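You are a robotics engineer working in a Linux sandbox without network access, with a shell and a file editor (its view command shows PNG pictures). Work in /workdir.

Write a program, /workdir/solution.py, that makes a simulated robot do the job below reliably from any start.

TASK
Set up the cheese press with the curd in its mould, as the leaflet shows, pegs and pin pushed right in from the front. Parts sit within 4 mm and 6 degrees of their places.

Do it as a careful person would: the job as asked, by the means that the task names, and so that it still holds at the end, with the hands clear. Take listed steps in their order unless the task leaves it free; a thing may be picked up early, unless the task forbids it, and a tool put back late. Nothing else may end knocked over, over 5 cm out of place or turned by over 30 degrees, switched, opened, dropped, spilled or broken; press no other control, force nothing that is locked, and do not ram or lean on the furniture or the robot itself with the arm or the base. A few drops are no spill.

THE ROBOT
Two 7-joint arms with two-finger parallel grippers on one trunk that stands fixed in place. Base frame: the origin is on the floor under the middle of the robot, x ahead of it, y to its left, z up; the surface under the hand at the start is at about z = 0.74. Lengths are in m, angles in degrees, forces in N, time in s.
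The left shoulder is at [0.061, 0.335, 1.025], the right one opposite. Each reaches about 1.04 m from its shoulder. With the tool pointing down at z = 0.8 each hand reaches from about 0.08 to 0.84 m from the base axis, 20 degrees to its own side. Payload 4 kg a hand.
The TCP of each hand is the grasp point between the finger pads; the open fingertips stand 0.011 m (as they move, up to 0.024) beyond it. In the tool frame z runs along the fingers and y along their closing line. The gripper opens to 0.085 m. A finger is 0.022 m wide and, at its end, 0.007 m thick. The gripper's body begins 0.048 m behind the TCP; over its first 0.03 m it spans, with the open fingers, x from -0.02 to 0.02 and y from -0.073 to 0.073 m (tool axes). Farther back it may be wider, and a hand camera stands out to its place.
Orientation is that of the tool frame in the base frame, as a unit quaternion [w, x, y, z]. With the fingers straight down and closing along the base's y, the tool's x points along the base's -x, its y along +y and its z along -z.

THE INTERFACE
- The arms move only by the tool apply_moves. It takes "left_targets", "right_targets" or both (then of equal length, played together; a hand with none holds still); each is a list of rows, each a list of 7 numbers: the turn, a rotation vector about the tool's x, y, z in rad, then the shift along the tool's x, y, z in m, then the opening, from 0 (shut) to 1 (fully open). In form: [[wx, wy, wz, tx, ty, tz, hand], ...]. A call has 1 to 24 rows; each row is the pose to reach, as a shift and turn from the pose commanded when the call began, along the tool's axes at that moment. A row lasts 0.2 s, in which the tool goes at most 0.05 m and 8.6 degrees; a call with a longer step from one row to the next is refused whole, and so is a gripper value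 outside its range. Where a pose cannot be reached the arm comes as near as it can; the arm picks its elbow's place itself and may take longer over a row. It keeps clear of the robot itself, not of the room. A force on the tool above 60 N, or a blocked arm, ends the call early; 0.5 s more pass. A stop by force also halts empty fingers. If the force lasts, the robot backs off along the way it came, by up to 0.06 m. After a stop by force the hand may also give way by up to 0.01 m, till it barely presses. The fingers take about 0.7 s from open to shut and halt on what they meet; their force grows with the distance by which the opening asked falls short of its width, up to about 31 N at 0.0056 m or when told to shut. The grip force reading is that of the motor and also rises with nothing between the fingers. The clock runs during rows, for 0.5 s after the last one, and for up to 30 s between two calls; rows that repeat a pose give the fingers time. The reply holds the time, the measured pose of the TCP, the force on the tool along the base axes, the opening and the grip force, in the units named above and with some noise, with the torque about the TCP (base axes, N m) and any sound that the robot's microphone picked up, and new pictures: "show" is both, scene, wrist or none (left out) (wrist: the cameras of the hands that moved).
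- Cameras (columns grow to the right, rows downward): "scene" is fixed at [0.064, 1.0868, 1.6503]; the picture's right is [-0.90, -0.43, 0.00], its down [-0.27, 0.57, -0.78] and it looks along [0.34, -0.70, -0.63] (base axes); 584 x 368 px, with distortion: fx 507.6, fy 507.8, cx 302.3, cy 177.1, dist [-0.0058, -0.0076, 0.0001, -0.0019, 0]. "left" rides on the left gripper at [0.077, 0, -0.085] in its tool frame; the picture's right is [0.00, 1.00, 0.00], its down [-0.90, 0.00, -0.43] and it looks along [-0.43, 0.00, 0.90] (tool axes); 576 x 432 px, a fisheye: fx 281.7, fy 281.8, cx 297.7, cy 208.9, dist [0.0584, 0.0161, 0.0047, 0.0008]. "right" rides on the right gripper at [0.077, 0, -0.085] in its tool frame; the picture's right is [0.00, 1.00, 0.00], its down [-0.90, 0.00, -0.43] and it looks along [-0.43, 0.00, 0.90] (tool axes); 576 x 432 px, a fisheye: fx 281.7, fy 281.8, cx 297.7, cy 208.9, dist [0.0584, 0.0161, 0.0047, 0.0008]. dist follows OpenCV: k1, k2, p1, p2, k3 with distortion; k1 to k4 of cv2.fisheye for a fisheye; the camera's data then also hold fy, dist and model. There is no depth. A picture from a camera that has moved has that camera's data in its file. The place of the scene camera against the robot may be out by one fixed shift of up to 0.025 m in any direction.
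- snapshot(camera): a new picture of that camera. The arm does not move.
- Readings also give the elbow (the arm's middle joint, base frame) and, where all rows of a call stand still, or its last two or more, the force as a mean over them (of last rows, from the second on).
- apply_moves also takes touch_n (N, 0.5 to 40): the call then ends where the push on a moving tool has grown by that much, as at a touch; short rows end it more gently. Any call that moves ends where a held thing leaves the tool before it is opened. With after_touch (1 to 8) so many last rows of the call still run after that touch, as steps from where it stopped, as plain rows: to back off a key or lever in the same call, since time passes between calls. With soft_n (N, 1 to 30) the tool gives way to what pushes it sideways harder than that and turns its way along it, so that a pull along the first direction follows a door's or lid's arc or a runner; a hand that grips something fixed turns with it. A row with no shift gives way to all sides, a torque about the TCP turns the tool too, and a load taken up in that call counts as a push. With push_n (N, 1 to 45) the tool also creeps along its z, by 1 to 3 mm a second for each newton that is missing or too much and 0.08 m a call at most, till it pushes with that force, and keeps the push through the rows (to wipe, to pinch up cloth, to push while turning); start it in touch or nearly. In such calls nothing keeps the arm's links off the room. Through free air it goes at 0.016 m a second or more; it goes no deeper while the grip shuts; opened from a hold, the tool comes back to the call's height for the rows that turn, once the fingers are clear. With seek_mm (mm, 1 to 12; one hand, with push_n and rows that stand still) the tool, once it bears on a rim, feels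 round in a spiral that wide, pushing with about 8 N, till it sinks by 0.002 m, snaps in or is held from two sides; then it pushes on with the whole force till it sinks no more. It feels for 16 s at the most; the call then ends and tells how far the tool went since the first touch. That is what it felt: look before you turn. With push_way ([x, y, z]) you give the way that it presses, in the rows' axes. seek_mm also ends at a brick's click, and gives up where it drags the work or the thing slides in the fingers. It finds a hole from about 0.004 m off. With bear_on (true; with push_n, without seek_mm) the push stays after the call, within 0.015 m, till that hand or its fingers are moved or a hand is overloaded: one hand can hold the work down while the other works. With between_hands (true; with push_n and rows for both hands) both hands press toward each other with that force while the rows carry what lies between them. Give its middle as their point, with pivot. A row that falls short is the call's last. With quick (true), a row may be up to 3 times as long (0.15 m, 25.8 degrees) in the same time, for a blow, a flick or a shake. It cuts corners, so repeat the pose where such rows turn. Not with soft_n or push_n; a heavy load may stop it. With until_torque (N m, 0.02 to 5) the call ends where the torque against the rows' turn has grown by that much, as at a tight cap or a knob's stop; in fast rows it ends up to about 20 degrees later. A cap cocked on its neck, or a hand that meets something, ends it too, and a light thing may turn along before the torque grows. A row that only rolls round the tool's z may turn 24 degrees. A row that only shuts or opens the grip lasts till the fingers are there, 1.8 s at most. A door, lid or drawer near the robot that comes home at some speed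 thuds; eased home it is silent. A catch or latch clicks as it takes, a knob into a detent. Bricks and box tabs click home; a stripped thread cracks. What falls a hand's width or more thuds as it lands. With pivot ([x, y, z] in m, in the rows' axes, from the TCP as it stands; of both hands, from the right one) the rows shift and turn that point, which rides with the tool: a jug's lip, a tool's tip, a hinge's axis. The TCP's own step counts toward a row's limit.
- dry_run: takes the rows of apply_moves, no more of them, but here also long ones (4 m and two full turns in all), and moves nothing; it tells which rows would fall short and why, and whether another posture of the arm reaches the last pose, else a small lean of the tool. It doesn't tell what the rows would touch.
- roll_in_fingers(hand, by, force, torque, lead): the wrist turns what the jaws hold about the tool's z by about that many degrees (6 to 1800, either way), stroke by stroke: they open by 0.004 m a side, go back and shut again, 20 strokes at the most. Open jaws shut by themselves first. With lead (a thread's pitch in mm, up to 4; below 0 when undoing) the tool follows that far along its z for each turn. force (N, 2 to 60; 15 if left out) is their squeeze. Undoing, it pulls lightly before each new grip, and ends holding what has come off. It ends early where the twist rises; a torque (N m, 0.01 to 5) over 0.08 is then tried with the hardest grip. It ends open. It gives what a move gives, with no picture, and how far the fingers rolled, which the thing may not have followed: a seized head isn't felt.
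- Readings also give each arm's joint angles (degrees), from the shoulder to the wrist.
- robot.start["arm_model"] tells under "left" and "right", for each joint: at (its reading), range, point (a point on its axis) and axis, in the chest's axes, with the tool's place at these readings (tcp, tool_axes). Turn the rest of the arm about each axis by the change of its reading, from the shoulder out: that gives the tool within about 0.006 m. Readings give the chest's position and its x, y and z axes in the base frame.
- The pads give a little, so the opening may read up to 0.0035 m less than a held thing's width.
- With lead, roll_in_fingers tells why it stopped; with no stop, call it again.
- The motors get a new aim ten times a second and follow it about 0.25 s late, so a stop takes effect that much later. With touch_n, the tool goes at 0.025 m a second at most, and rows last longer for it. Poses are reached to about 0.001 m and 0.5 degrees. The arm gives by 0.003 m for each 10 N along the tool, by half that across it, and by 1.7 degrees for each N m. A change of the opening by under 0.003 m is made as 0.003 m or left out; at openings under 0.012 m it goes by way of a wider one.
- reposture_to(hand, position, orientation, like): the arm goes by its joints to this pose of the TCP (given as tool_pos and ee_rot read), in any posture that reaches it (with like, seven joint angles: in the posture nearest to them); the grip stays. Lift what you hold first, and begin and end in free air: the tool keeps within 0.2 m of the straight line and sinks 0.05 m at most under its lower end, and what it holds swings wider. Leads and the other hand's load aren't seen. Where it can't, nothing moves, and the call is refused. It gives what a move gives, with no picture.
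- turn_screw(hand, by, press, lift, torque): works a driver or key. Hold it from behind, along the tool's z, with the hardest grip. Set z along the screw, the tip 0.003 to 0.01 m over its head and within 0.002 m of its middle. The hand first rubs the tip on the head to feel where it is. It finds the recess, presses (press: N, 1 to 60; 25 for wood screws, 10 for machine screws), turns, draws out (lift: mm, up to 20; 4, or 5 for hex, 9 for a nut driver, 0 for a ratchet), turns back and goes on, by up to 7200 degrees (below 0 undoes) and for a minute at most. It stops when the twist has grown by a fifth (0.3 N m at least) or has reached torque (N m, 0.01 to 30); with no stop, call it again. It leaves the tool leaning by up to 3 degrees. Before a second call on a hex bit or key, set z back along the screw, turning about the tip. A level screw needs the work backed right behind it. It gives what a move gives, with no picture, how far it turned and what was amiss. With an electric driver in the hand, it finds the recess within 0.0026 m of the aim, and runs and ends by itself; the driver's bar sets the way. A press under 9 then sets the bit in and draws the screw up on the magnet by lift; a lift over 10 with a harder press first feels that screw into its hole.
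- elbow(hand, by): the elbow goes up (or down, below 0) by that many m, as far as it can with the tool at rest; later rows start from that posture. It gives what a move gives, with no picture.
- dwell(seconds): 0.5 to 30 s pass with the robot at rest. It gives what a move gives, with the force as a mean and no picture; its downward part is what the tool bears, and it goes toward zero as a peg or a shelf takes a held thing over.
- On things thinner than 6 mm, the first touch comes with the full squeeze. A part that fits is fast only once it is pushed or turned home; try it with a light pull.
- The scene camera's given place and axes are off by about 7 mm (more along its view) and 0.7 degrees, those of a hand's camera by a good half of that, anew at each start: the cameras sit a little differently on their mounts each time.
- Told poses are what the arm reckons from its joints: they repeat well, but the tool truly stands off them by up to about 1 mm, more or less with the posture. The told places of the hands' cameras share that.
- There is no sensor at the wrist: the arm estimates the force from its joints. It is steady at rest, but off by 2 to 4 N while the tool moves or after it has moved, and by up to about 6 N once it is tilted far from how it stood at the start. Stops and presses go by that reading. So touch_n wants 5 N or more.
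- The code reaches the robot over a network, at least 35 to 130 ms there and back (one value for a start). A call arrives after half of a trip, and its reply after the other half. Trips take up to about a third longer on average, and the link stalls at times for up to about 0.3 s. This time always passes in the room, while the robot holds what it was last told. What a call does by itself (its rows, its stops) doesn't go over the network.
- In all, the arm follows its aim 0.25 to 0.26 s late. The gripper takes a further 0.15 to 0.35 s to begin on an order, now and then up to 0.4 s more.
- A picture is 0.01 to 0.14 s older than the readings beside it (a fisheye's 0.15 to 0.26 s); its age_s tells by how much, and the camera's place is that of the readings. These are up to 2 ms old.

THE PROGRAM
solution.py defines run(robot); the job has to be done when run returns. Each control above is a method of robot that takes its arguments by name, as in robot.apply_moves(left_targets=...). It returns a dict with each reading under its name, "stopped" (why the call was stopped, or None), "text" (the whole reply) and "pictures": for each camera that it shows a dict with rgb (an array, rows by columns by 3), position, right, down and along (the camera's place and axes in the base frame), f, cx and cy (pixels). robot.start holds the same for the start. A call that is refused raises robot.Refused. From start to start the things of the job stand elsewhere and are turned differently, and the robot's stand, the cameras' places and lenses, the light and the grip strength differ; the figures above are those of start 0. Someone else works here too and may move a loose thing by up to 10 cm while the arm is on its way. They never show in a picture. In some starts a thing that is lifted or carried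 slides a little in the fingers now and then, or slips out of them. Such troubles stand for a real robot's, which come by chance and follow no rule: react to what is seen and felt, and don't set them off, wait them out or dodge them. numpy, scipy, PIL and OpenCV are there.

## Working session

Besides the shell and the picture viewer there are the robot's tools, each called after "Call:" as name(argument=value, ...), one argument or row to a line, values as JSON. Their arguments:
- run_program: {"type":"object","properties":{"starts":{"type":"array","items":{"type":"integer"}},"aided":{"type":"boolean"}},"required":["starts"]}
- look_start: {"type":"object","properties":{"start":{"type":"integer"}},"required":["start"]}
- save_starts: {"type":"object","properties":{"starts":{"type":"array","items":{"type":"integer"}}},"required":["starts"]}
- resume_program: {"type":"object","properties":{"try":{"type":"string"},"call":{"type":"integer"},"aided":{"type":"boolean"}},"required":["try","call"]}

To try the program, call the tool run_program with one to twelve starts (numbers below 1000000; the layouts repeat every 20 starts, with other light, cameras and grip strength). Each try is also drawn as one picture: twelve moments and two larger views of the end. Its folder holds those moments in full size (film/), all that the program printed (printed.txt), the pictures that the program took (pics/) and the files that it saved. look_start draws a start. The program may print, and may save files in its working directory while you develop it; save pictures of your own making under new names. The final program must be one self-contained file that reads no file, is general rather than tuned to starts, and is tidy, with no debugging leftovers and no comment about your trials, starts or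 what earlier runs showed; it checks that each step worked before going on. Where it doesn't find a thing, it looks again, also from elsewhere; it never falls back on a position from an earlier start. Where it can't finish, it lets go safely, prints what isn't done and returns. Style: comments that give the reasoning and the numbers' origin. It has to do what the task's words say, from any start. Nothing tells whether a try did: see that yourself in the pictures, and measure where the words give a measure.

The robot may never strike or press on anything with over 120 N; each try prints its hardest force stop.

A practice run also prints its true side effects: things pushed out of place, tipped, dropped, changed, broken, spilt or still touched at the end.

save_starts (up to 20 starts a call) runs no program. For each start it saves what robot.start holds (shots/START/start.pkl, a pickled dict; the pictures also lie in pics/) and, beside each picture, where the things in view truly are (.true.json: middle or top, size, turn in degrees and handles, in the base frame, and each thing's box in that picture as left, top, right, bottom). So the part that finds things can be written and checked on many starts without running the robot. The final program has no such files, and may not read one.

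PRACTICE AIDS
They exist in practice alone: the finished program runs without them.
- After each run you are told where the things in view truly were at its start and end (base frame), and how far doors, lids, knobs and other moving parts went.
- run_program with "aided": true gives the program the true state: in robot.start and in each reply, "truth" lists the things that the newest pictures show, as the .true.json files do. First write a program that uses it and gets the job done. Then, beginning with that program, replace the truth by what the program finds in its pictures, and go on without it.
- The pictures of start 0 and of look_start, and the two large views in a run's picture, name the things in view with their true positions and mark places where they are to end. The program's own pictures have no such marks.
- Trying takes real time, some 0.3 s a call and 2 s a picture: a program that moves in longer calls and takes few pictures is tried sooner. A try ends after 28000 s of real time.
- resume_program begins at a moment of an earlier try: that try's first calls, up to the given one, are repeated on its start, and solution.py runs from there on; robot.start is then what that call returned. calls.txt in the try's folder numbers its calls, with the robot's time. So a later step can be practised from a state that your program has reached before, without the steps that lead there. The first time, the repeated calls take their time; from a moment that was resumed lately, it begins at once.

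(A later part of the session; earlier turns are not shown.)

```bash
cd /workdir; ls -la . src; cat src/a_geom.py
```

```text
.:
total 92
drwxr-xr-x  8 agent agent 4096 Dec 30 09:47 .
drwxr-xr-x 22 root  root  4096 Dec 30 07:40 ..
-rw-r--r--  1 agent agent 3571 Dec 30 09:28 base0.py
-rw-r--r--  1 agent agent 5432 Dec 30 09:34 dev.py
-rw-r--r--  1 agent agent 2123 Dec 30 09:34 fit1.py
-rw-r--r--  1 agent agent 4263 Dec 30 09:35 fit2.py
-rw-r--r--  1 agent agent  566 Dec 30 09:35 fit3.py
-rw-r--r--  1 agent agent 1002 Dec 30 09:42 fit4.py
-rw-r--r--  1 agent agent 2673 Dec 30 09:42 fit5.py
-rw-r--r--  1 agent agent 3453 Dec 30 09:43 fit6.py
-rw-r--r--  1 agent agent  596 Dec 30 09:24 montage.py
drwxr-xr-x  2 agent agent 4096 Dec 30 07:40 pics
drwxr-xr-x  8 agent agent 4096 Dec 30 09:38 runs
-rw-r--r--  1 agent agent  555 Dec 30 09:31 sheet.py
drwxr-xr-x 22 agent agent 4096 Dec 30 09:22 shots
-rw-r--r--  1 agent agent 6026 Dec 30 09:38 solution.py
drwxr-xr-x  2 agent agent 4096 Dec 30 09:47 src
drwxr-xr-x  3 agent agent 4096 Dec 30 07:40 start0
drwxr-xr-x  2 agent agent 4096 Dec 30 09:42 tmp

src:
total 48
drwxr-xr-x 2 agent agent  4096 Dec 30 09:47 .
drwxr-xr-x 8 agent agent  4096 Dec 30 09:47 ..
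-rw-r--r-- 1 agent agent  9447 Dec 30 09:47 a_geom.py
-rw-r--r-- 1 agent agent 11473 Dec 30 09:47 b_parts.py
-rw-r--r-- 1 agent agent  7857 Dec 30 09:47 c_sight.py
-rw-r--r-- 1 agent agent  5662 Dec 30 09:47 e_arm.py
import itertools
from functools import cached_property, lru_cache

import cv2
import numpy as np
from scipy.spatial.transform import Rotation

MM = 0.001
HANDS = ("left", "right")
UP = np.array([0.0, 0.0, 1.0])
TABLE_Z = 0.74


# ---------------------------------------------------------------- poses (4 x 4 matrices)

def shift(x=0.0, y=0.0, z=0.0):
    T = np.eye(4)
    T[:3, 3] = x, y, z
    return T


def spin(vector):
    T = np.eye(4)
    T[:3, :3] = cv2.Rodrigues(np.array(vector, float))[0]
    return T


def turn(axis, degrees):
    return spin(np.radians(degrees) * np.eye(3)["xyz".index(axis)])


def inv(T):
    out = np.eye(4)
    out[:3, :3] = T[:3, :3].T
    out[:3, 3] = -T[:3, :3].T @ T[:3, 3]
    return out


def carry(T, points):
    return np.asarray(points, float) @ T[:3, :3].T + T[:3, 3]


def twist(T):
    """Shift and rotation vector of a pose, as six numbers."""
    return np.r_[T[:3, 3], Rotation.from_matrix(T[:3, :3]).as_rotvec()]


def untwist(six):
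    return shift(*six[:3]) @ spin(six[3:])


def gap(A, B):
    """Distance (m) and angle (degrees) between two poses."""
    six = twist(inv(A) @ B)
    return np.linalg.norm(six[:3]), np.degrees(np.linalg.norm(six[3:]))


def heading(vector):
    return np.degrees(np.arctan2(vector[1], vector[0]))


def angle_between(a, b):
    return np.degrees(np.arctan2(np.linalg.norm(np.cross(a, b)), np.dot(a, b)))


def unit(v):
    return v / np.maximum(np.linalg.norm(v, axis=-1, keepdims=True), 1e-12)


# ---------------------------------------------------------------- solids, given in mm

class Box:
    """A block; `T` turns it out of the part's axes."""

    def __init__(self, x, y, z, foot=True, T=np.eye(4)):
        self.lo, self.hi = np.sort(np.array([x, y, z], float), axis=1).T * MM
        self.foot, self.T, self.back = foot, T, inv(T)
        self.corners = carry(T, list(itertools.product(*zip(self.lo, self.hi))))

    @cached_property
    def edges(self):
        found = []
        for along in range(3):
            a, b = (along + 1) % 3, (along + 2) % 3
            for ends in itertools.product((self.lo, self.hi), repeat=2):
                start = self.lo.copy()
                start[a], start[b] = ends[0][a], ends[1][b]
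                # Where wood stands on wood, the crease shows only as a soft shadow.
                if self.foot or along == 2 or start[2] > self.lo[2]:
                    end = start.copy()
                    end[along] = self.hi[along]
                    found.append(segment(*carry(self.T, [start, end])))
        return joined(found)

    def outline(self, eye):
        return self.edges

    def skin(self, spacing):
        ticks = [np.linspace(a, b, int((b - a) / spacing) + 2) for a, b in zip(self.lo, self.hi)]
        points = np.stack(np.meshgrid(*ticks), axis=-1).reshape(-1, 3)
        return carry(self.T, points[((points == self.lo) | (points == self.hi)).any(axis=1)])

    def hit(self, eye, rays):
        """The share of each ray after which it enters the solid; inf where it misses."""
        eye, rays = carry(self.back, eye), rays @ self.T[:3, :3] + 1e-12
        a, b = (self.lo - eye) / rays, (self.hi - eye) / rays
        near, far = np.minimum(a, b).max(axis=1), np.maximum(a, b).min(axis=1)
        return np.where((near < far) & (far > 0), near, np.inf)

    def distance(self, points):
        points = carry(self.back, points)
        q = np.maximum(self.lo - points, points - self.hi)
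        return np.linalg.norm(np.maximum(q, 0), axis=1) + np.minimum(q.max(axis=1), 0)


class Lathe:
    """A turned solid. A profile point is (radius, height), plus 0 if no edge shows there."""

    def __init__(self, profile, at=(0, 0, 0), axis="z"):
        self.T = shift(*np.array(at) * MM) @ {"x": turn("y", 90), "y": turn("x", -90), "z": np.eye(4)}[axis]
        self.back = inv(self.T)
        self.profile = np.array([p[:2] for p in profile], float) * MM
        self.rims = [circle(p[0] * MM, p[1] * MM) for p in profile if p[0] > 0 and len(p) == 2]
        self.corners = carry(self.T, np.vstack([circle(r, z, 16)[0] for r, z in self.profile]))

    def outline(self, eye):
        eye = carry(self.back, eye)
        found = list(self.rims)
        for (r0, z0), (r1, z1) in zip(self.profile, self.profile[1:]):
            if z1 - z0 > 2.5 * MM:                     # an outer wall: add its two grazing lines
                cosine = (r0 + (r1 - r0) / (z1 - z0) * (eye[2] - z0)) / max(np.hypot(*eye[:2]), 1e-9)
                for side in (-1, 1) if abs(cosine) < 1 else ():
                    a = np.arctan2(eye[1], eye[0]) + side * np.arccos(cosine)
                    out = np.array([np.cos(a), np.sin(a), 0])
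                    found.append(segment(out * r0 + UP * z0, out * r1 + UP * z1))
        points, tangents = joined(found)
        return carry(self.T, points), tangents @ self.T[:3, :3].T

    def skin(self, spacing):
        rings = [circle(r, z, int(2 * np.pi * r / spacing) + 1)[0]
                 for a, b in zip(self.profile, self.profile[1:])
                 for r, z in np.linspace(a, b, int(np.linalg.norm(b - a) / spacing) + 2)]
        return carry(self.T, np.vstack(rings))

    def hit(self, eye, rays):
        o, d = carry(self.back, eye), rays @ self.T[:3, :3]
        best = np.full(len(d), np.inf)
        with np.errstate(all="ignore"):
            for (r0, z0), (r1, z1) in zip(self.profile, self.profile[1:]):
                if abs(z1 - z0) < 1e-6:
                    t = (z0 - o[2]) / d[:, 2]
                    r = np.hypot(o[0] + t * d[:, 0], o[1] + t * d[:, 1])
                    best = np.where((t > 0) & (t < best) & ((r - r0) * (r - r1) < 0), t, best)
                    continue
                slope = (r1 - r0) / (z1 - z0)
                r = r0 + slope * (o[2] - z0)
                a = d[:, 0] ** 2 + d[:, 1] ** 2 - (slope * d[:, 2]) ** 2
                b = o[0] * d[:, 0] + o[1] * d[:, 1] - r * slope * d[:, 2]
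                root = np.sqrt(b * b - a * (o[0] ** 2 + o[1] ** 2 - r * r))
                for t in ((-b - root) / a, (-b + root) / a):
                    z = o[2] + t * d[:, 2]
                    best = np.where((t > 0) & (t < best) & ((z - z0) * (z - z1) < 0), t, best)
        return best

    def distance(self, points):
        q = carry(self.back, points)
        q = np.c_[np.hypot(q[:, 0], q[:, 1]), q[:, 2]][:, None]
        a, b = self.profile[:-1], self.profile[1:]
        share = np.clip(((q - a) * (b - a)).sum(-1) / np.maximum(((b - a) ** 2).sum(-1), 1e-12), 0, 1)
        nearest = np.linalg.norm(q - a - share[..., None] * (b - a), axis=-1).min(axis=1)
        with np.errstate(all="ignore"):
            r = a[:, 0] + (q[..., 1] - a[:, 1]) * (b - a)[:, 0] / (b - a)[:, 1]
        crossings = (((a[:, 1] > q[..., 1]) != (b[:, 1] > q[..., 1])) & (r > q[..., 0])).sum(axis=1)
        return np.where(crossings % 2, -nearest, nearest)


def joined(edges):
    """Several runs of edge samples (points, tangents) as one."""
    return tuple(np.vstack([np.zeros((0, 3))] + [edge[k] for edge in edges]) for k in (0, 1))


def segment(a, b):
    """Edge samples: about one per 2 mm on short edges, sparser on long ones, none in the corners."""
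    length = np.linalg.norm(b - a) / MM
    n = int(min(length / 2.03, 2.53 * np.sqrt(length)))
    share = (np.arange(n)[:, None] + 1) / (n + 1)
    return a + share * (b - a), np.tile(unit(b - a), (n, 1))


def circle(radius, z, n=None):
    a = np.linspace(0, 2 * np.pi, n or int(np.clip(radius / MM * 2.51, 16, 72)), endpoint=False)
    return (np.c_[radius * np.cos(a), radius * np.sin(a), z + 0 * a],
            np.c_[-np.sin(a), np.cos(a), 0 * a])


def round_hole(radius, at, axis="z"):
    """The rim of a hole, as an edge drawn on a solid's face."""
    return Lathe([(radius, 0)], at, axis).outline(np.zeros(3))


def square_hole(half, at):
    corners = (np.array([(1, 1, 0), (-1, 1, 0), (-1, -1, 0), (1, -1, 0)]) * half + at) * MM
    return joined([segment(corners[k - 1], corners[k]) for k in range(4)])


class Shape:
    """Solids, plus edges that are only drawn on their faces."""

    def __init__(self, solids, marks=()):
        self.solids, self.marks = solids, list(marks)
        self.corners = np.vstack([s.corners for s in solids])
        self.lo, self.hi = self.corners.min(axis=0), self.corners.max(axis=0)
        self.middle = (self.lo + self.hi) / 2
        self.radius = np.linalg.norm(self.corners - self.middle, axis=1).max() + MM

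    @cached_property
    def skin(self):
        return np.vstack([s.skin(max(4 * MM, self.radius / 45)) for s in self.solids])

    def outline(self, eye):
        return joined([s.outline(eye) for s in self.solids] + self.marks)

    def hit(self, eye, rays):
        near = np.linalg.norm(np.cross(unit(rays), self.middle - eye), axis=1) < self.radius
        share = np.full(len(rays), np.inf)
        if near.any():
            share[near] = np.min([s.hit(eye, rays[near]) for s in self.solids], axis=0)
        return share

    def hides(self, eye, points):
        rays = points - eye
        return self.hit(eye, rays) < 1 - 0.6 * MM / np.linalg.norm(rays, axis=1)

    def nearest(self, points, limit):
        """The least distance of any of the points from the shape, up to `limit`."""
        points = points[((points > self.lo - limit) & (points < self.hi + limit)).all(axis=1)]
        return min([limit] + [s.distance(points).min() for s in self.solids if len(points)])
```

```bash
cd /workdir; cat src/b_parts.py
```

```text
# ---------------------------------------------------------------- the hand

DOWN = turn("y", 180)                          # fingers straight down, camera toward the robot
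MOUNT = shift(0.077, 0, -0.085) @ turn("y", -25.5) @ turn("z", 90)    # the camera in the tool frame
OPEN = 85.0                                    # mm
PAD = 11.0                                     # half a finger's width, mm


def tip_reach(width):
    """How far the fingertips stand beyond the TCP (mm): they swing on links of 57.5 mm."""
    return 10.8 + np.sqrt(57.5 ** 2 - (37 - (OPEN - width) / 2) ** 2) - 44


def link(start, end, half_width, half_thickness):
    """A bar of the finger linkage between two points (y, z) of the tool frame."""
    dy, dz = np.subtract(end, start)
    T = shift(0, *np.array(start) * MM) @ turn("x", np.degrees(np.arctan2(dz, dy)))
    return Box((-half_width, half_width), (-3, np.hypot(dy, dz) + 3), (-half_thickness, half_thickness), T=T)


@lru_cache(maxsize=None)
def hand_shape(width, grown=0.0):
    """The hand at an opening (mm), as measured in pictures of one hand taken by the other."""
    y, tip, g = width / 2, tip_reach(width), grown
    knuckle = np.interp(width, (0, OPEN), (55, 62)), np.interp(width, (0, OPEN), (-62, -88))
    solids = [Box((-19 - g, 19 + g), (-20, 20), (-100, -47 + g)),                 # palm
              Box((-19, 19), (-40, 40), (-100, -65)),
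              Lathe([(0, -309), (46, -309), (39, -150), (38, -97), (0, -97)]),    # wrist
              Box((-55, -30), (-19, 19), (-121, -80)),                            # cable housing
              Box((35, 81), (-47, 47), (-160, -134))]                             # the arm's sensor head
    if not grown:
        solids.append(Box((38, 99), (-16, 16), (-122, -80)))                      # camera and bracket
    for s in (-1, 1):
        solids += [Box((-PAD - g, PAD + g), (s * (y - g / 2), s * (y + 7.5 + g)), (tip - 38, tip + g)),
                   Box((-8 - g, 8 + g), (s * (y + 6), s * (y + 11.5 + g)), (tip - 38, tip - 7 + g)),
                   Box((-14 - g, 14 + g), (s * (y + 2 - g), s * (y + 32 + g)), (tip - 52, tip - 37 + g)),
                   link((s * (y + 25), tip - 46), (s * knuckle[0], knuckle[1]), 14 + g, 7 + g),
                   link((s * knuckle[0], knuckle[1]), (s * 30, -84), 14, 7),
                   link((s * (y + 8), tip - 45), (s * 13, -76), 19.5 + g, 6.5 + g)]
    return Shape(solids)


# The open finger pads: a target for the camera that is fixed in the tool frame.
PADS = Shape([Box((-10.9, 10.9), (s * 42.57, s * 49.15), (-26.3, 10.9)) for s in (-1, 1)])


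class Grasp:
    """The hand's pose in a part's frame, closing along the part's y.

    (x, z) is the middle of the fingertips' lowest line, in mm. With `lean` the wrist
    moves toward -x; the camera is on the -x side, or with `flip` on the +x side."""

    def __init__(self, width, x, z, lean=0, flip=False, base=np.eye(4), cost=0.0):
        lifted = z + PAD * abs(np.sin(np.radians(lean)))
        self.T = (base @ shift(x * MM, 0, lifted * MM) @ turn("y", -lean) @ turn("z", 180 * flip)
                  @ DOWN @ shift(z=-tip_reach(width) * MM))
        self.width, self.cost = width, cost + abs(lean) / 25


def round_grasps(width, z, base=np.eye(4)):
    """Across a round part. A leaning pad is moved on, so that its low corner stays near the part."""
    return [Grasp(width, 5 if lean else 0, z, lean, flip, base)
            for lean, flip in ((0, False), (18, False), (18, True), (35, True))]


# ---------------------------------------------------------------- the press and its parts
# All sizes are in mm and were measured by fitting these shapes to close-up pictures.
# In the frame's axes x runs to the right (seen from the front), y to the back and z up
# from the table, with the origin under the middle of the base.

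MID_X, MID_Y = -55.0, 32.6                     # the middle of the platform
POSTS = MID_X - 75, MID_X + 75                 # the tall post and the short one
BASE_Z, PLATFORM_Z, SHOULDER_Z, PEG_Z, PIN_Z = 18.4, 52.6, 159.2, 179.7, 222.0
SPIKE_X = 270.0                                # from the lever's pivot to the spike for the weights


def frame_shape():
    solids = [Box((-164.4, 164.4), (-97, 97), (0, BASE_Z)),
              Box((MID_X - 57.5, MID_X + 57.5), (MID_Y - 57.9, MID_Y + 57.9), (BASE_Z, PLATFORM_Z), False),
              Lathe([(28.8, BASE_Z, 0), (28.8, 24.7), (23.4, 24.7), (23.4, BASE_Z, 0)], (MID_X, -59, 0))]
    marks = []
    for s, x, top, holes in ((-1, POSTS[0], 235.8, (PEG_Z, PIN_Z)), (1, POSTS[1], 208.5, (PEG_Z,))):
        for half_x, half_y, z in ((12.7, 16.3, (BASE_Z, SHOULDER_Z)), (7, 6.95, (SHOULDER_Z, top - 4)),
                                  (4.1, 4.1, (top - 0.5, top))):
            solids.append(Box((x - half_x, x + half_x), (MID_Y - half_y, MID_Y + half_y), z, False))
        cleat = PLATFORM_Z, 57.9
        solids.append(Box((MID_X + s * 50.5, MID_X + s * 57), (MID_Y - 30, MID_Y + 30), cleat, False))
        for t in (-1, 1):
            solids.append(Box((MID_X + s * 20.7, MID_X + s * 44.3), (MID_Y + t * 50.5, MID_Y + t * 57), cleat, False))
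            marks += [round_hole(3.42, (x, MID_Y + t * 6.95, z), "y") for z in holes]
    return Shape(solids, marks)


def pot_shape(foot, rim, bore, height, floor, floor_z):
    return Shape([Lathe([(0, 0), (foot, 0), (rim, height), (bore, height), (floor, floor_z), (0, floor_z)])])


def pan_shape():
    out, inner, wall = 48.8, 45.9, (3.2, 16)
    solids = [Box((-out, out), (-out, out), (0, 3.2)), Box((-out, out), (inner, out), wall, False)]
    for s in (-1, 1):
        solids += [Box((s * inner, s * out), (-out, out), wall, False),
                   Box((s * 6.8, s * out), (-out, -inner), wall, False),
                   Box((s * 6.8, s * 8.7), (-77.4, -out), (0, 8.8))]            # the spout's cheeks
        solids += [Lathe([(3, 3.2), (1.5, 9, 0), (0, 9)], (s * 29.2, t * 29.2, 0)) for t in (-1, 1)]
    return Shape(solids)


def peg_shape(head, half, radius, length):
    """Along x, with the origin where the shaft leaves the head."""
    return Shape([Box((-head, 0), (-half, half), (-half, half)),
                  Lathe([(radius, 0, 0), (radius, length - 3, 0), (1.1, length), (0, length)], axis="x")])


def lever_shape():
    """Along x, with the origin under the pivot."""
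    solids = [Box((15.5, 292), (-7.5, 7.5), (0, 19)),
              Lathe([(0, 19), (14.9, 19), (14.9, 22.3), (3.1, 22.3, 0), (3.1, 60, 0), (1.5, 63.5), (0, 63.5)],
                    (SPIKE_X, 0, 0))]
    solids += [Box((-13, 41), (s * 7.5, s * 13.6), (0, 19)) for s in (-1, 1)]
    return Shape(solids, [round_hole(3.45, (0, y, 9.7), "y") for y in (-13.6, -7.5, 7.5, 13.6)])


def weight_shape(radius, height):
    return Shape([Lathe([(4.1, 0, 0), (radius, 0), (radius, height), (4.1, height), (4.1, 0, 0)])])


def at(x=0.0, y=0.0, z=0.0):
    return shift(x * MM, y * MM, z * MM)


class Kind:
    """What is known of a part beforehand.

    `seat` is its pose in the frame of the part it goes `on`; it gets there along `way`
    (in its own axes) from `travel` mm off. `alike` lists the turns that leave it the same."""

    def __init__(self, name, shape, on=None, seat=None, travel=0, grasps=(), alike=(np.eye(4),),
                 way=(0, 0, -1), squeeze=8.0, drop=0.0):
        self.name, self.shape, self.on, self.seat, self.travel = name, shape, on, seat, travel
        self.grasps, self.alike, self.way = grasps, alike, np.array(way, float)
        self.squeeze, self.drop = squeeze, drop
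        self.round = alike is ROUND


ROUND = [turn("z", a) for a in range(0, 360, 15)]
SQUARE = [turn("x", a) for a in range(0, 360, 90)]
BOTH_WAYS = (False, True)

# The pads stay 2.5 mm behind the head's face, so that the head, not a finger, meets the wood.
PEG_GRASPS = [Grasp(14, -2.5 - PAD * np.cos(np.radians(lean)), -5, lean, flip, cost=cost)
              for lean, flip, cost in ((0, False, 0.9), (15, False, 0), (30, False, 0),
                                       (30, True, 0.8), (45, True, 0.8), (60, True, 0.8))]
PEG_SHAPE = peg_shape(19.4, 6.8, 2.85, 36.4)

FRAME = Kind("frame", frame_shape())
CUP = Kind("whey cup", pot_shape(21.8, 25.7, 22.7, 31, 19.5, 3.9), "frame", at(MID_X, -59, BASE_Z), 14,
           round_grasps(51.5, 15), ROUND)
# Too wide for the jaws, the pan is taken by its back wall, between the two cleats there.
PAN = Kind("drip pan", pan_shape(), "frame", at(MID_X, MID_Y, PLATFORM_Z), 13,
           [Grasp(3, 0, 5, lean, flip, at(y=47.4)) for lean in (0, -18, 18) for flip in BOTH_WAYS])
MOULD = Kind("mould", pot_shape(34.7, 37.7, 34.2, 50, 31.4, 5), "drip pan", at(z=3.2), 20,
             round_grasps(75.5, 30), ROUND)
LINER = Kind("liner", pot_shape(30.2, 33.9, 30.7, 58, 28.4, 3.5), "mould", at(z=4.5), 53,
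             round_grasps(68, 48), ROUND)
# The fingers don't fit between curd and liner: they stop at the rim and the curd sinks the rest.
CURD = Kind("curd", Shape([Lathe([(0, 0), (24, 0, 0), (26.4, 4.5), (26.4, 28, 0), (25.6, 32), (0, 33.5)])]),
            "liner", at(z=3.3), 62, round_grasps(53, 21), ROUND, squeeze=1.5, drop=35.5)
FOLLOWER = Kind("follower", Shape([Lathe([(0, 0), (27.7, 0), (27.7, 6.3), (13.05, 6.3, 0), (13.05, 33.3),
                                          (11, 33.3), (10, 24, 0), (0, 24)])]),
                "liner", at(z=37.3), 28, round_grasps(26, 22), ROUND)
BAR = Kind("guide bar", Shape([Box((-96.7, 96.7), (-16.95, 16.95), (-8, 8))],
                              [hole for z in (-8, 8) for hole in (round_hole(8.65, (0, 0, z)),
                                                                  square_hole(7.6, (-75, 0, z)),
                                                                  square_hole(7.6, (75, 0, z)))]),
           "frame", at(MID_X, MID_Y, SHOULDER_Z + 8), 84,
           [Grasp(34, 0, -5.5, lean) for lean in (0, -18, 18, -35)],
           [turn("z", a) @ turn("x", b) for a in (0, 180) for b in (0, 180)])
# A peg is home when its head meets the guide bar's front.
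PEGS = [Kind(name, PEG_SHAPE, "frame", at(x, MID_Y - 17.2, PEG_Z) @ turn("z", 90), 34, PEG_GRASPS, SQUARE, (1, 0, 0))
        for name, x in zip(("left peg", "right peg"), POSTS)]
PLUNGER = Kind("plunger", Shape([Lathe([(0, 0), (6.6, 0), (8, 2.3, 0), (8, 69.4, 0), (14.95, 69.4), (14.95, 82),
                                        (0, 82)])]),
               "guide bar", at(z=-40), 55, round_grasps(30, 66), ROUND)
LEVER = Kind("lever", lever_shape(), "frame", at(POSTS[0], MID_Y, PIN_Z - 9.7), 30,
             [Grasp(15, 105, 3, lean, flip, cost=1.5 * flip) for lean in (0, -18, 18, -35) for flip in BOTH_WAYS])
PIN = Kind("pivot pin", peg_shape(20.1, 6.6, 2.35, 38.5), "frame",
           at(POSTS[0], MID_Y - 13.9, PIN_Z) @ turn("z", 90), 46, PEG_GRASPS, SQUARE, (1, 0, 0))
LARGE = Kind("large weight", weight_shape(23.6, 15.5), "lever", at(SPIKE_X, 0, 22.3), 48,
             round_grasps(47.5, 2.5), ROUND)
SMALL = Kind("small weight", weight_shape(16.6, 13.5), "lever", at(SPIKE_X, 0, 38.3), 32,
             round_grasps(33.5, 2.5), ROUND)
STEPS = [CUP, PAN, MOULD, LINER, CURD, FOLLOWER, BAR, *PEGS, PLUNGER, LEVER, PIN, LARGE, SMALL]

# Things that are only in the way. The leaflet is an A3 sheet that leans back by 27 degrees.
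SAUCER = Kind("saucer", Shape([Lathe([(0, 0), (30, 0, 0), (42.7, 8.5), (30, 4, 0), (0, 4)])]), alike=ROUND)
LEAFLET = Kind("leaflet", Shape([Box((-210, 210), (0, 2), (0, 297), T=turn("x", -27))]))
```

```bash
cd /workdir; cat src/c_sight.py; cat src/e_arm.py
```

```text
# ---------------------------------------------------------------- seeing

class Body:
    """A thing with a pose: in the base frame, or on a parent (the frame, or a hand)."""

    def __init__(self, shape=None, T=np.eye(4), parent=None, kind=None):
        self.shape, self.T, self.parent, self.kind = shape, T, parent, kind

    @property
    def world(self):
        return self.parent.world @ self.T if self.parent else self.T

    def attach(self, parent):
        self.T = inv(parent.world) @ self.world if parent else self.world
        self.parent = parent

    def chain(self):
        return [self] + (self.parent.chain() if self.parent else [])


class View:
    """One picture of a hand's fisheye camera."""

    def __init__(self, picture, arm):
        self.rgb = np.asarray(picture["rgb"])
        self.focal, self.centre = np.array([picture["f"], picture["fy"]]), np.array([picture["cx"], picture["cy"]])
        self.dist = np.array(picture["dist"])
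        self.hand, self.mount = arm.hand, arm.mount
        self.fingers = hand_shape(round(arm.width), 1.0)
        # The camera's axes are told with one more digit than the tool's quaternion.
        axes = Rotation.from_matrix(np.c_[picture["right"], picture["down"], picture["along"]]).as_matrix()
        self.tool = arm.hand.T.copy()
        self.tool[:3, :3] = axes @ MOUNT[:3, :3].T
        # Colour counts for more than brightness: shading moves an edge, a change of hue doesn't.
        image = self.rgb.astype(np.float32)
        grey = image.mean(axis=2, keepdims=True)
        self.image = cv2.GaussianBlur(grey + 1.5 * (image - grey), (0, 0), 0.6)

    def pose_of(self, body):
        """A body's pose in the camera frame; None stands for the base frame."""
        if body is None:
            return inv(self.tool @ self.mount.T)
        if body is self.hand:
            return inv(self.mount.T)
        return self.pose_of(body.parent) @ body.T

    def project(self, points):
        r = np.hypot(points[..., 0], points[..., 1])
        angle = np.arctan2(r, points[..., 2])
        bent = angle * (1 + angle ** 2 * np.polyval(self.dist[::-1], angle ** 2))
        return points[..., :2] * (bent / np.maximum(r, 1e-9))[..., None] * self.focal + self.centre

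    def inside(self, pixels, border=4):
        size = np.array(self.rgb.shape[1::-1])
        in_circle = np.linalg.norm((pixels - self.centre) / self.focal, axis=-1) < 1.18
        return in_circle & ((pixels > border) & (pixels < size - 1 - border)).all(axis=-1)

    def unhidden(self, points, others, fingers=True):
        """Which of the points (camera frame) show in the picture."""
        shown = self.inside(self.project(points)) & (points[:, 2] > 0.02)
        blocks = [(b.shape, self.pose_of(b)) for b in others]
        for shape, T in blocks + [(self.fingers, self.pose_of(self.hand))] * fingers:
            back = inv(T)
            shown[shown] = ~shape.hides(back[:3, 3], carry(back, points[shown]))
        return shown

    def edges_of(self, body, others):
        """A body's visible edge samples: camera-frame points, their pixels and their normals."""
        T = self.pose_of(body)
        points, tangents = body.shape.outline(inv(T)[:3, 3])
        points, tangents = carry(T, points), tangents @ T[:3, :3].T
        keep = np.linalg.norm(np.cross(unit(points), tangents), axis=1) > 0.3    # not seen end-on
        keep[keep] = self.unhidden(points[keep], [body] + [b for b in others if b is not body],
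                                   fingers=body.shape is not PADS)
        points, tangents = points[keep], tangents[keep]
        pixels = self.project(points)
        along = unit(self.project(points + 1e-4 * tangents) - pixels)
        return points, pixels, np.c_[-along[:, 1], along[:, 0]]

    def search(self, pixels, normals, reach):
        """The offset (px) along each normal to the likeliest edge, and that edge's contrast."""
        steps = np.arange(-reach - 1, reach + 1.01, 0.5)
        along = np.c_[-normals[:, 1], normals[:, 0]]
        profile = 0
        for side in (-1.2, 0, 1.2):
            where = (pixels[:, None] + steps[:, None] * normals[:, None] + side * along[:, None]).astype(np.float32)
            profile = profile + cv2.remap(self.image, where, None, cv2.INTER_CUBIC, borderMode=cv2.BORDER_REPLICATE)
        slope = np.linalg.norm(profile[:, 2:] - profile[:, :-2], axis=2) / (3 * np.sqrt(3))
        middle, steps = slope[:, 1:-1], steps[2:-2]
        peaks = (middle > slope[:, :-2]) & (middle >= slope[:, 2:])
        score = peaks * np.sqrt(middle) * np.exp(-0.5 * (steps / (0.6 * reach)) ** 2)
        i, j = np.arange(len(pixels)), score.argmax(axis=1)
        a, b, c = slope[i, j], slope[i, j + 1], slope[i, j + 2]
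        found = score[i, j] > 0
        offset = steps[j] + 0.25 * (a - c) / np.minimum(a - 2 * b + c, -1e-6)
        return np.where(found, offset, reach), b * found


def spread(x, y, z, about_x=0.0, about_y=0.0, about_z=0.0):
    """How far a pose may be off along (mm) and about (degrees) its own axes."""
    return np.diag(np.r_[np.array([x, y, z]) * MM, np.radians([about_x, about_y, about_z])])


def spread_in(axes, body_pose, doubt):
    """A spread that is given in other axes (the tool's, the table's), for use on a body."""
    R = body_pose[:3, :3].T @ axes[:3, :3]
    return np.kron(np.eye(2), R) @ doubt


def fit(sightings, loose, others=(), reaches=(5, 4, 3, 2, 2), priors=None):
    """Moves the `loose` bodies ({body: spread}) until the models' edges lie on the pictures' edges.

    `sightings` are (view, body) pairs; `others` may hide them. Gauss-Newton steps with a
    shrinking search range (px); a body's starting pose, or its entry in `priors`, is its prior."""
    bodies = list(loose)
    priors = {b: (priors or {}).get(b, b.T) for b in bodies}
    state = {b: np.linalg.lstsq(loose[b], twist(inv(priors[b]) @ b.T), rcond=1e-6)[0] for b in bodies}
    for reach in reaches:
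        H, g = np.eye(6 * len(bodies)), -np.concatenate([state[b] for b in bodies])
        for view, body in sightings:
            points, pixels, normals = view.edges_of(body, others)
            if len(points) < 3:
                continue
            offset, contrast = view.search(pixels, normals, reach)
            pull = np.stack([((view.project(points + 1e-5 * e) - pixels) * normals).sum(axis=1) / 1e-5
                             for e in np.eye(3)], axis=1)
            J = np.zeros((len(points), len(g)))
            for k, b in enumerate(bodies):
                if b is view.mount:
                    J[:, 6 * k:6 * k + 6] = -np.c_[pull, np.cross(points, pull)] @ loose[b]
                elif b in body.chain():
                    T = view.pose_of(b)
                    local = pull @ T[:3, :3]
                    J[:, 6 * k:6 * k + 6] = np.c_[local, np.cross(carry(inv(T), points), local)] @ loose[b]
            # Neighbouring samples share their errors, so each counts as if it were 1.5 px in doubt.
            weight = np.clip(contrast / 7, 0, 1) ** 2 / (1 + (offset / (0.35 * reach)) ** 2) ** 2 / 1.5 ** 2
            H += J.T @ (J * weight[:, None])
            g += J.T @ (weight * offset)
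        step = np.linalg.solve(H, g).reshape(-1, 6)
        for b, change in zip(bodies, step):
            state[b] = state[b] + change
            b.T = priors[b] @ untwist(loose[b] @ state[b])


def support(views, body, others=()):
    """The share of a body's visible edges that the pictures show where the model has them."""
    hits = []
    for view in views:
        _, pixels, normals = view.edges_of(body, others)
        if len(pixels):
            offset, contrast = view.search(pixels, normals, 2)
            hits.append(np.clip(contrast / 6, 0, 1) ** 2 * np.exp(-0.5 * (offset / 0.7) ** 2))
    return np.concatenate(hits).sum() / (sum(map(len, hits)) + 10) if hits else 0.0


# ---------------------------------------------------------------- moving

class Trouble(Exception):
    """A step didn't go as planned; the message says how."""


UPPER_ARM, FOREARM, WRIST_TO_TCP = 0.4208, 0.3143, 0.3095      # from the robot's arm model


def swing_and_yaw(T):
    """A tool orientation as its lean from straight down (rotation vector) and its yaw."""
    swing = unit(np.cross(-UP, T[:3, 2])) * np.radians(angle_between(-UP, T[:3, 2]))
    return swing, heading((spin(-swing) @ T)[:3, 1]) - 90


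def between(A, B, laps=0, step=0.04, turn_step=7.5):
    """Poses from A (left out) to B, in steps that one row may take. `laps` adds whole turns."""
    (swing_a, yaw_a), (swing_b, yaw_b) = swing_and_yaw(A), swing_and_yaw(B)
    yaw = (yaw_b - yaw_a + 180) % 360 - 180 + 360 * laps
    angle = abs(yaw) + np.degrees(np.linalg.norm(swing_b - swing_a))
    n = int(max(gap(A, B)[0] / step, angle / turn_step)) + 1
    return [shift(*(A + s * (B - A))[:3, 3]) @ spin(swing_a + s * (swing_b - swing_a))
            @ turn("z", yaw_a + s * yaw) @ DOWN for s in np.arange(1, n + 1) / n]


class Arm:
    """One arm: its reach, its latest readings and the calls that move it."""

    def __init__(self, robot, side):
        self.robot, self.side = robot, side
        self.sign = 1 if side == "left" else -1
        self.shoulder = np.add(robot.start["chest position"], robot.start["arm_model"][side]["point"][1])
        self.hand, self.mount = Body(), Body(T=MOUNT)
        self.held = self.grasp = None
        self.read(robot.start)
        self.aim, self.opening = self.hand.T, self.width

    def read(self, reply):
        w, x, y, z = reply[self.side + "_ee_rot"]
        self.hand.T = shift(*reply[self.side + "_tool_pos"]) @ spin(Rotation.from_quat([x, y, z, w]).as_rotvec())
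        self.width = reply[self.side + "_grip_width"] / MM
        self.force = np.array(reply[self.side + "_force"])
        self.last_joint = self.sign * reply[self.side + "_joint angles"][6]
        self.reply = reply

    def posture(self, T):
        """Elbow, wrist, their span from the shoulder and the three wrist angles, with the elbow up."""
        wrist = T[:3, 3] - WRIST_TO_TCP * T[:3, 2]
        span = np.linalg.norm(wrist - self.shoulder)
        line = (wrist - self.shoulder) / span
        up = unit(UP - line * line[2])
        along = (UPPER_ARM ** 2 - FOREARM ** 2 + span ** 2) / (2 * span)
        elbow = self.shoulder + along * line + np.sqrt(max(UPPER_ARM ** 2 - along ** 2, 0)) * up
        hinge = unit(np.cross(wrist - elbow, T[:3, 2]))
        roll = np.degrees(np.arctan2(-hinge @ T[:3, 0], -hinge @ T[:3, 1]))
        return elbow, wrist, span, angle_between(np.cross(up, line), hinge), angle_between(wrist - elbow, T[:3, 2]), -roll

    def strain(self, T):
        """0 for a pose well inside the joints' ranges, 1 at the usable limit, more beyond."""
        _, _, span, sideways, bend, roll = self.posture(T)
        # The limits: a span of 0.243 to 0.735 m, 117 degrees of bend, 175 of roll.
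        # Near no bend the wrist is singular.
        return max(0, (span - 0.64) / 0.086, (0.32 - span) / 0.06, (bend - 95) / 18, (30 - bend) / 20,
                   (sideways - 90) / 40, (abs(roll) - 140) / 29)

    def can_follow(self, poses):
        """Whether a path stays in reach, and the last joint never has to pass its end."""
        rolls = [self.last_joint]
        for T in [self.aim] + poses:
            _, _, span, _, bend, roll = self.posture(T)
            rolls.append(rolls[-1] + (roll - rolls[-1] + 180) % 360 - 180)
            if T is not self.aim and (not 0.25 < span < 0.731 or not 6 < bend < 116):
                return False
        return max(map(abs, rolls[2:])) < max(176, abs(rolls[1]) + 8) and abs(rolls[-1]) < 176

    def rows(self, poses):
        steps = [twist(inv(self.aim) @ T) for T in poses]
        return [[*map(float, six[3:]), *map(float, six[:3]), min(self.opening / OPEN, 1.0)] for six in steps]

    def robot_agrees(self, poses):
        """Asks the robot, which also knows where its own body and its other arm are."""
        picked = [poses[int(k)] for k in np.unique(np.linspace(0, len(poses) - 1, 24).round())]
        try:
            return "fall short" not in self.robot.dry_run(**{self.side + "_targets": self.rows(picked)})["text"]
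        except self.robot.Refused:
            return False

    def follow(self, poses, **options):
        """Runs through the poses; returns why the robot stopped, or None."""
        while poses:
            # A row's turn is given from the call's start and has to stay under half a turn.
            chunk, poses = poses[:22], poses[22:]
            self.read(self.robot.apply_moves(**{self.side + "_targets": self.rows(chunk)}, **options))
            stopped = self.reply["stopped"]
            distance, angle = gap(self.hand.T, chunk[-1])
            if not stopped and (distance > 0.012 or angle > 4):
                stopped = "the arm fell short"
            self.aim = self.hand.T if stopped else chunk[-1]
            if stopped:
                return stopped
        return None

    def move(self, T, step=0.02, **options):
        return self.follow(between(self.aim, T, step=step, turn_step=5), **options)

    def set_fingers(self, opening):
        self.opening = float(np.clip(opening, 0, OPEN))
        self.follow([self.aim] * 2)

    def look(self):
        """A picture, taken once the arm has settled: it is up to 0.26 s older than the readings."""
        self.follow([self.aim] * 3, show="wrist")
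        view = View(self.reply["pictures"][self.side], self)
        self.hand.T = view.tool
        return view
```

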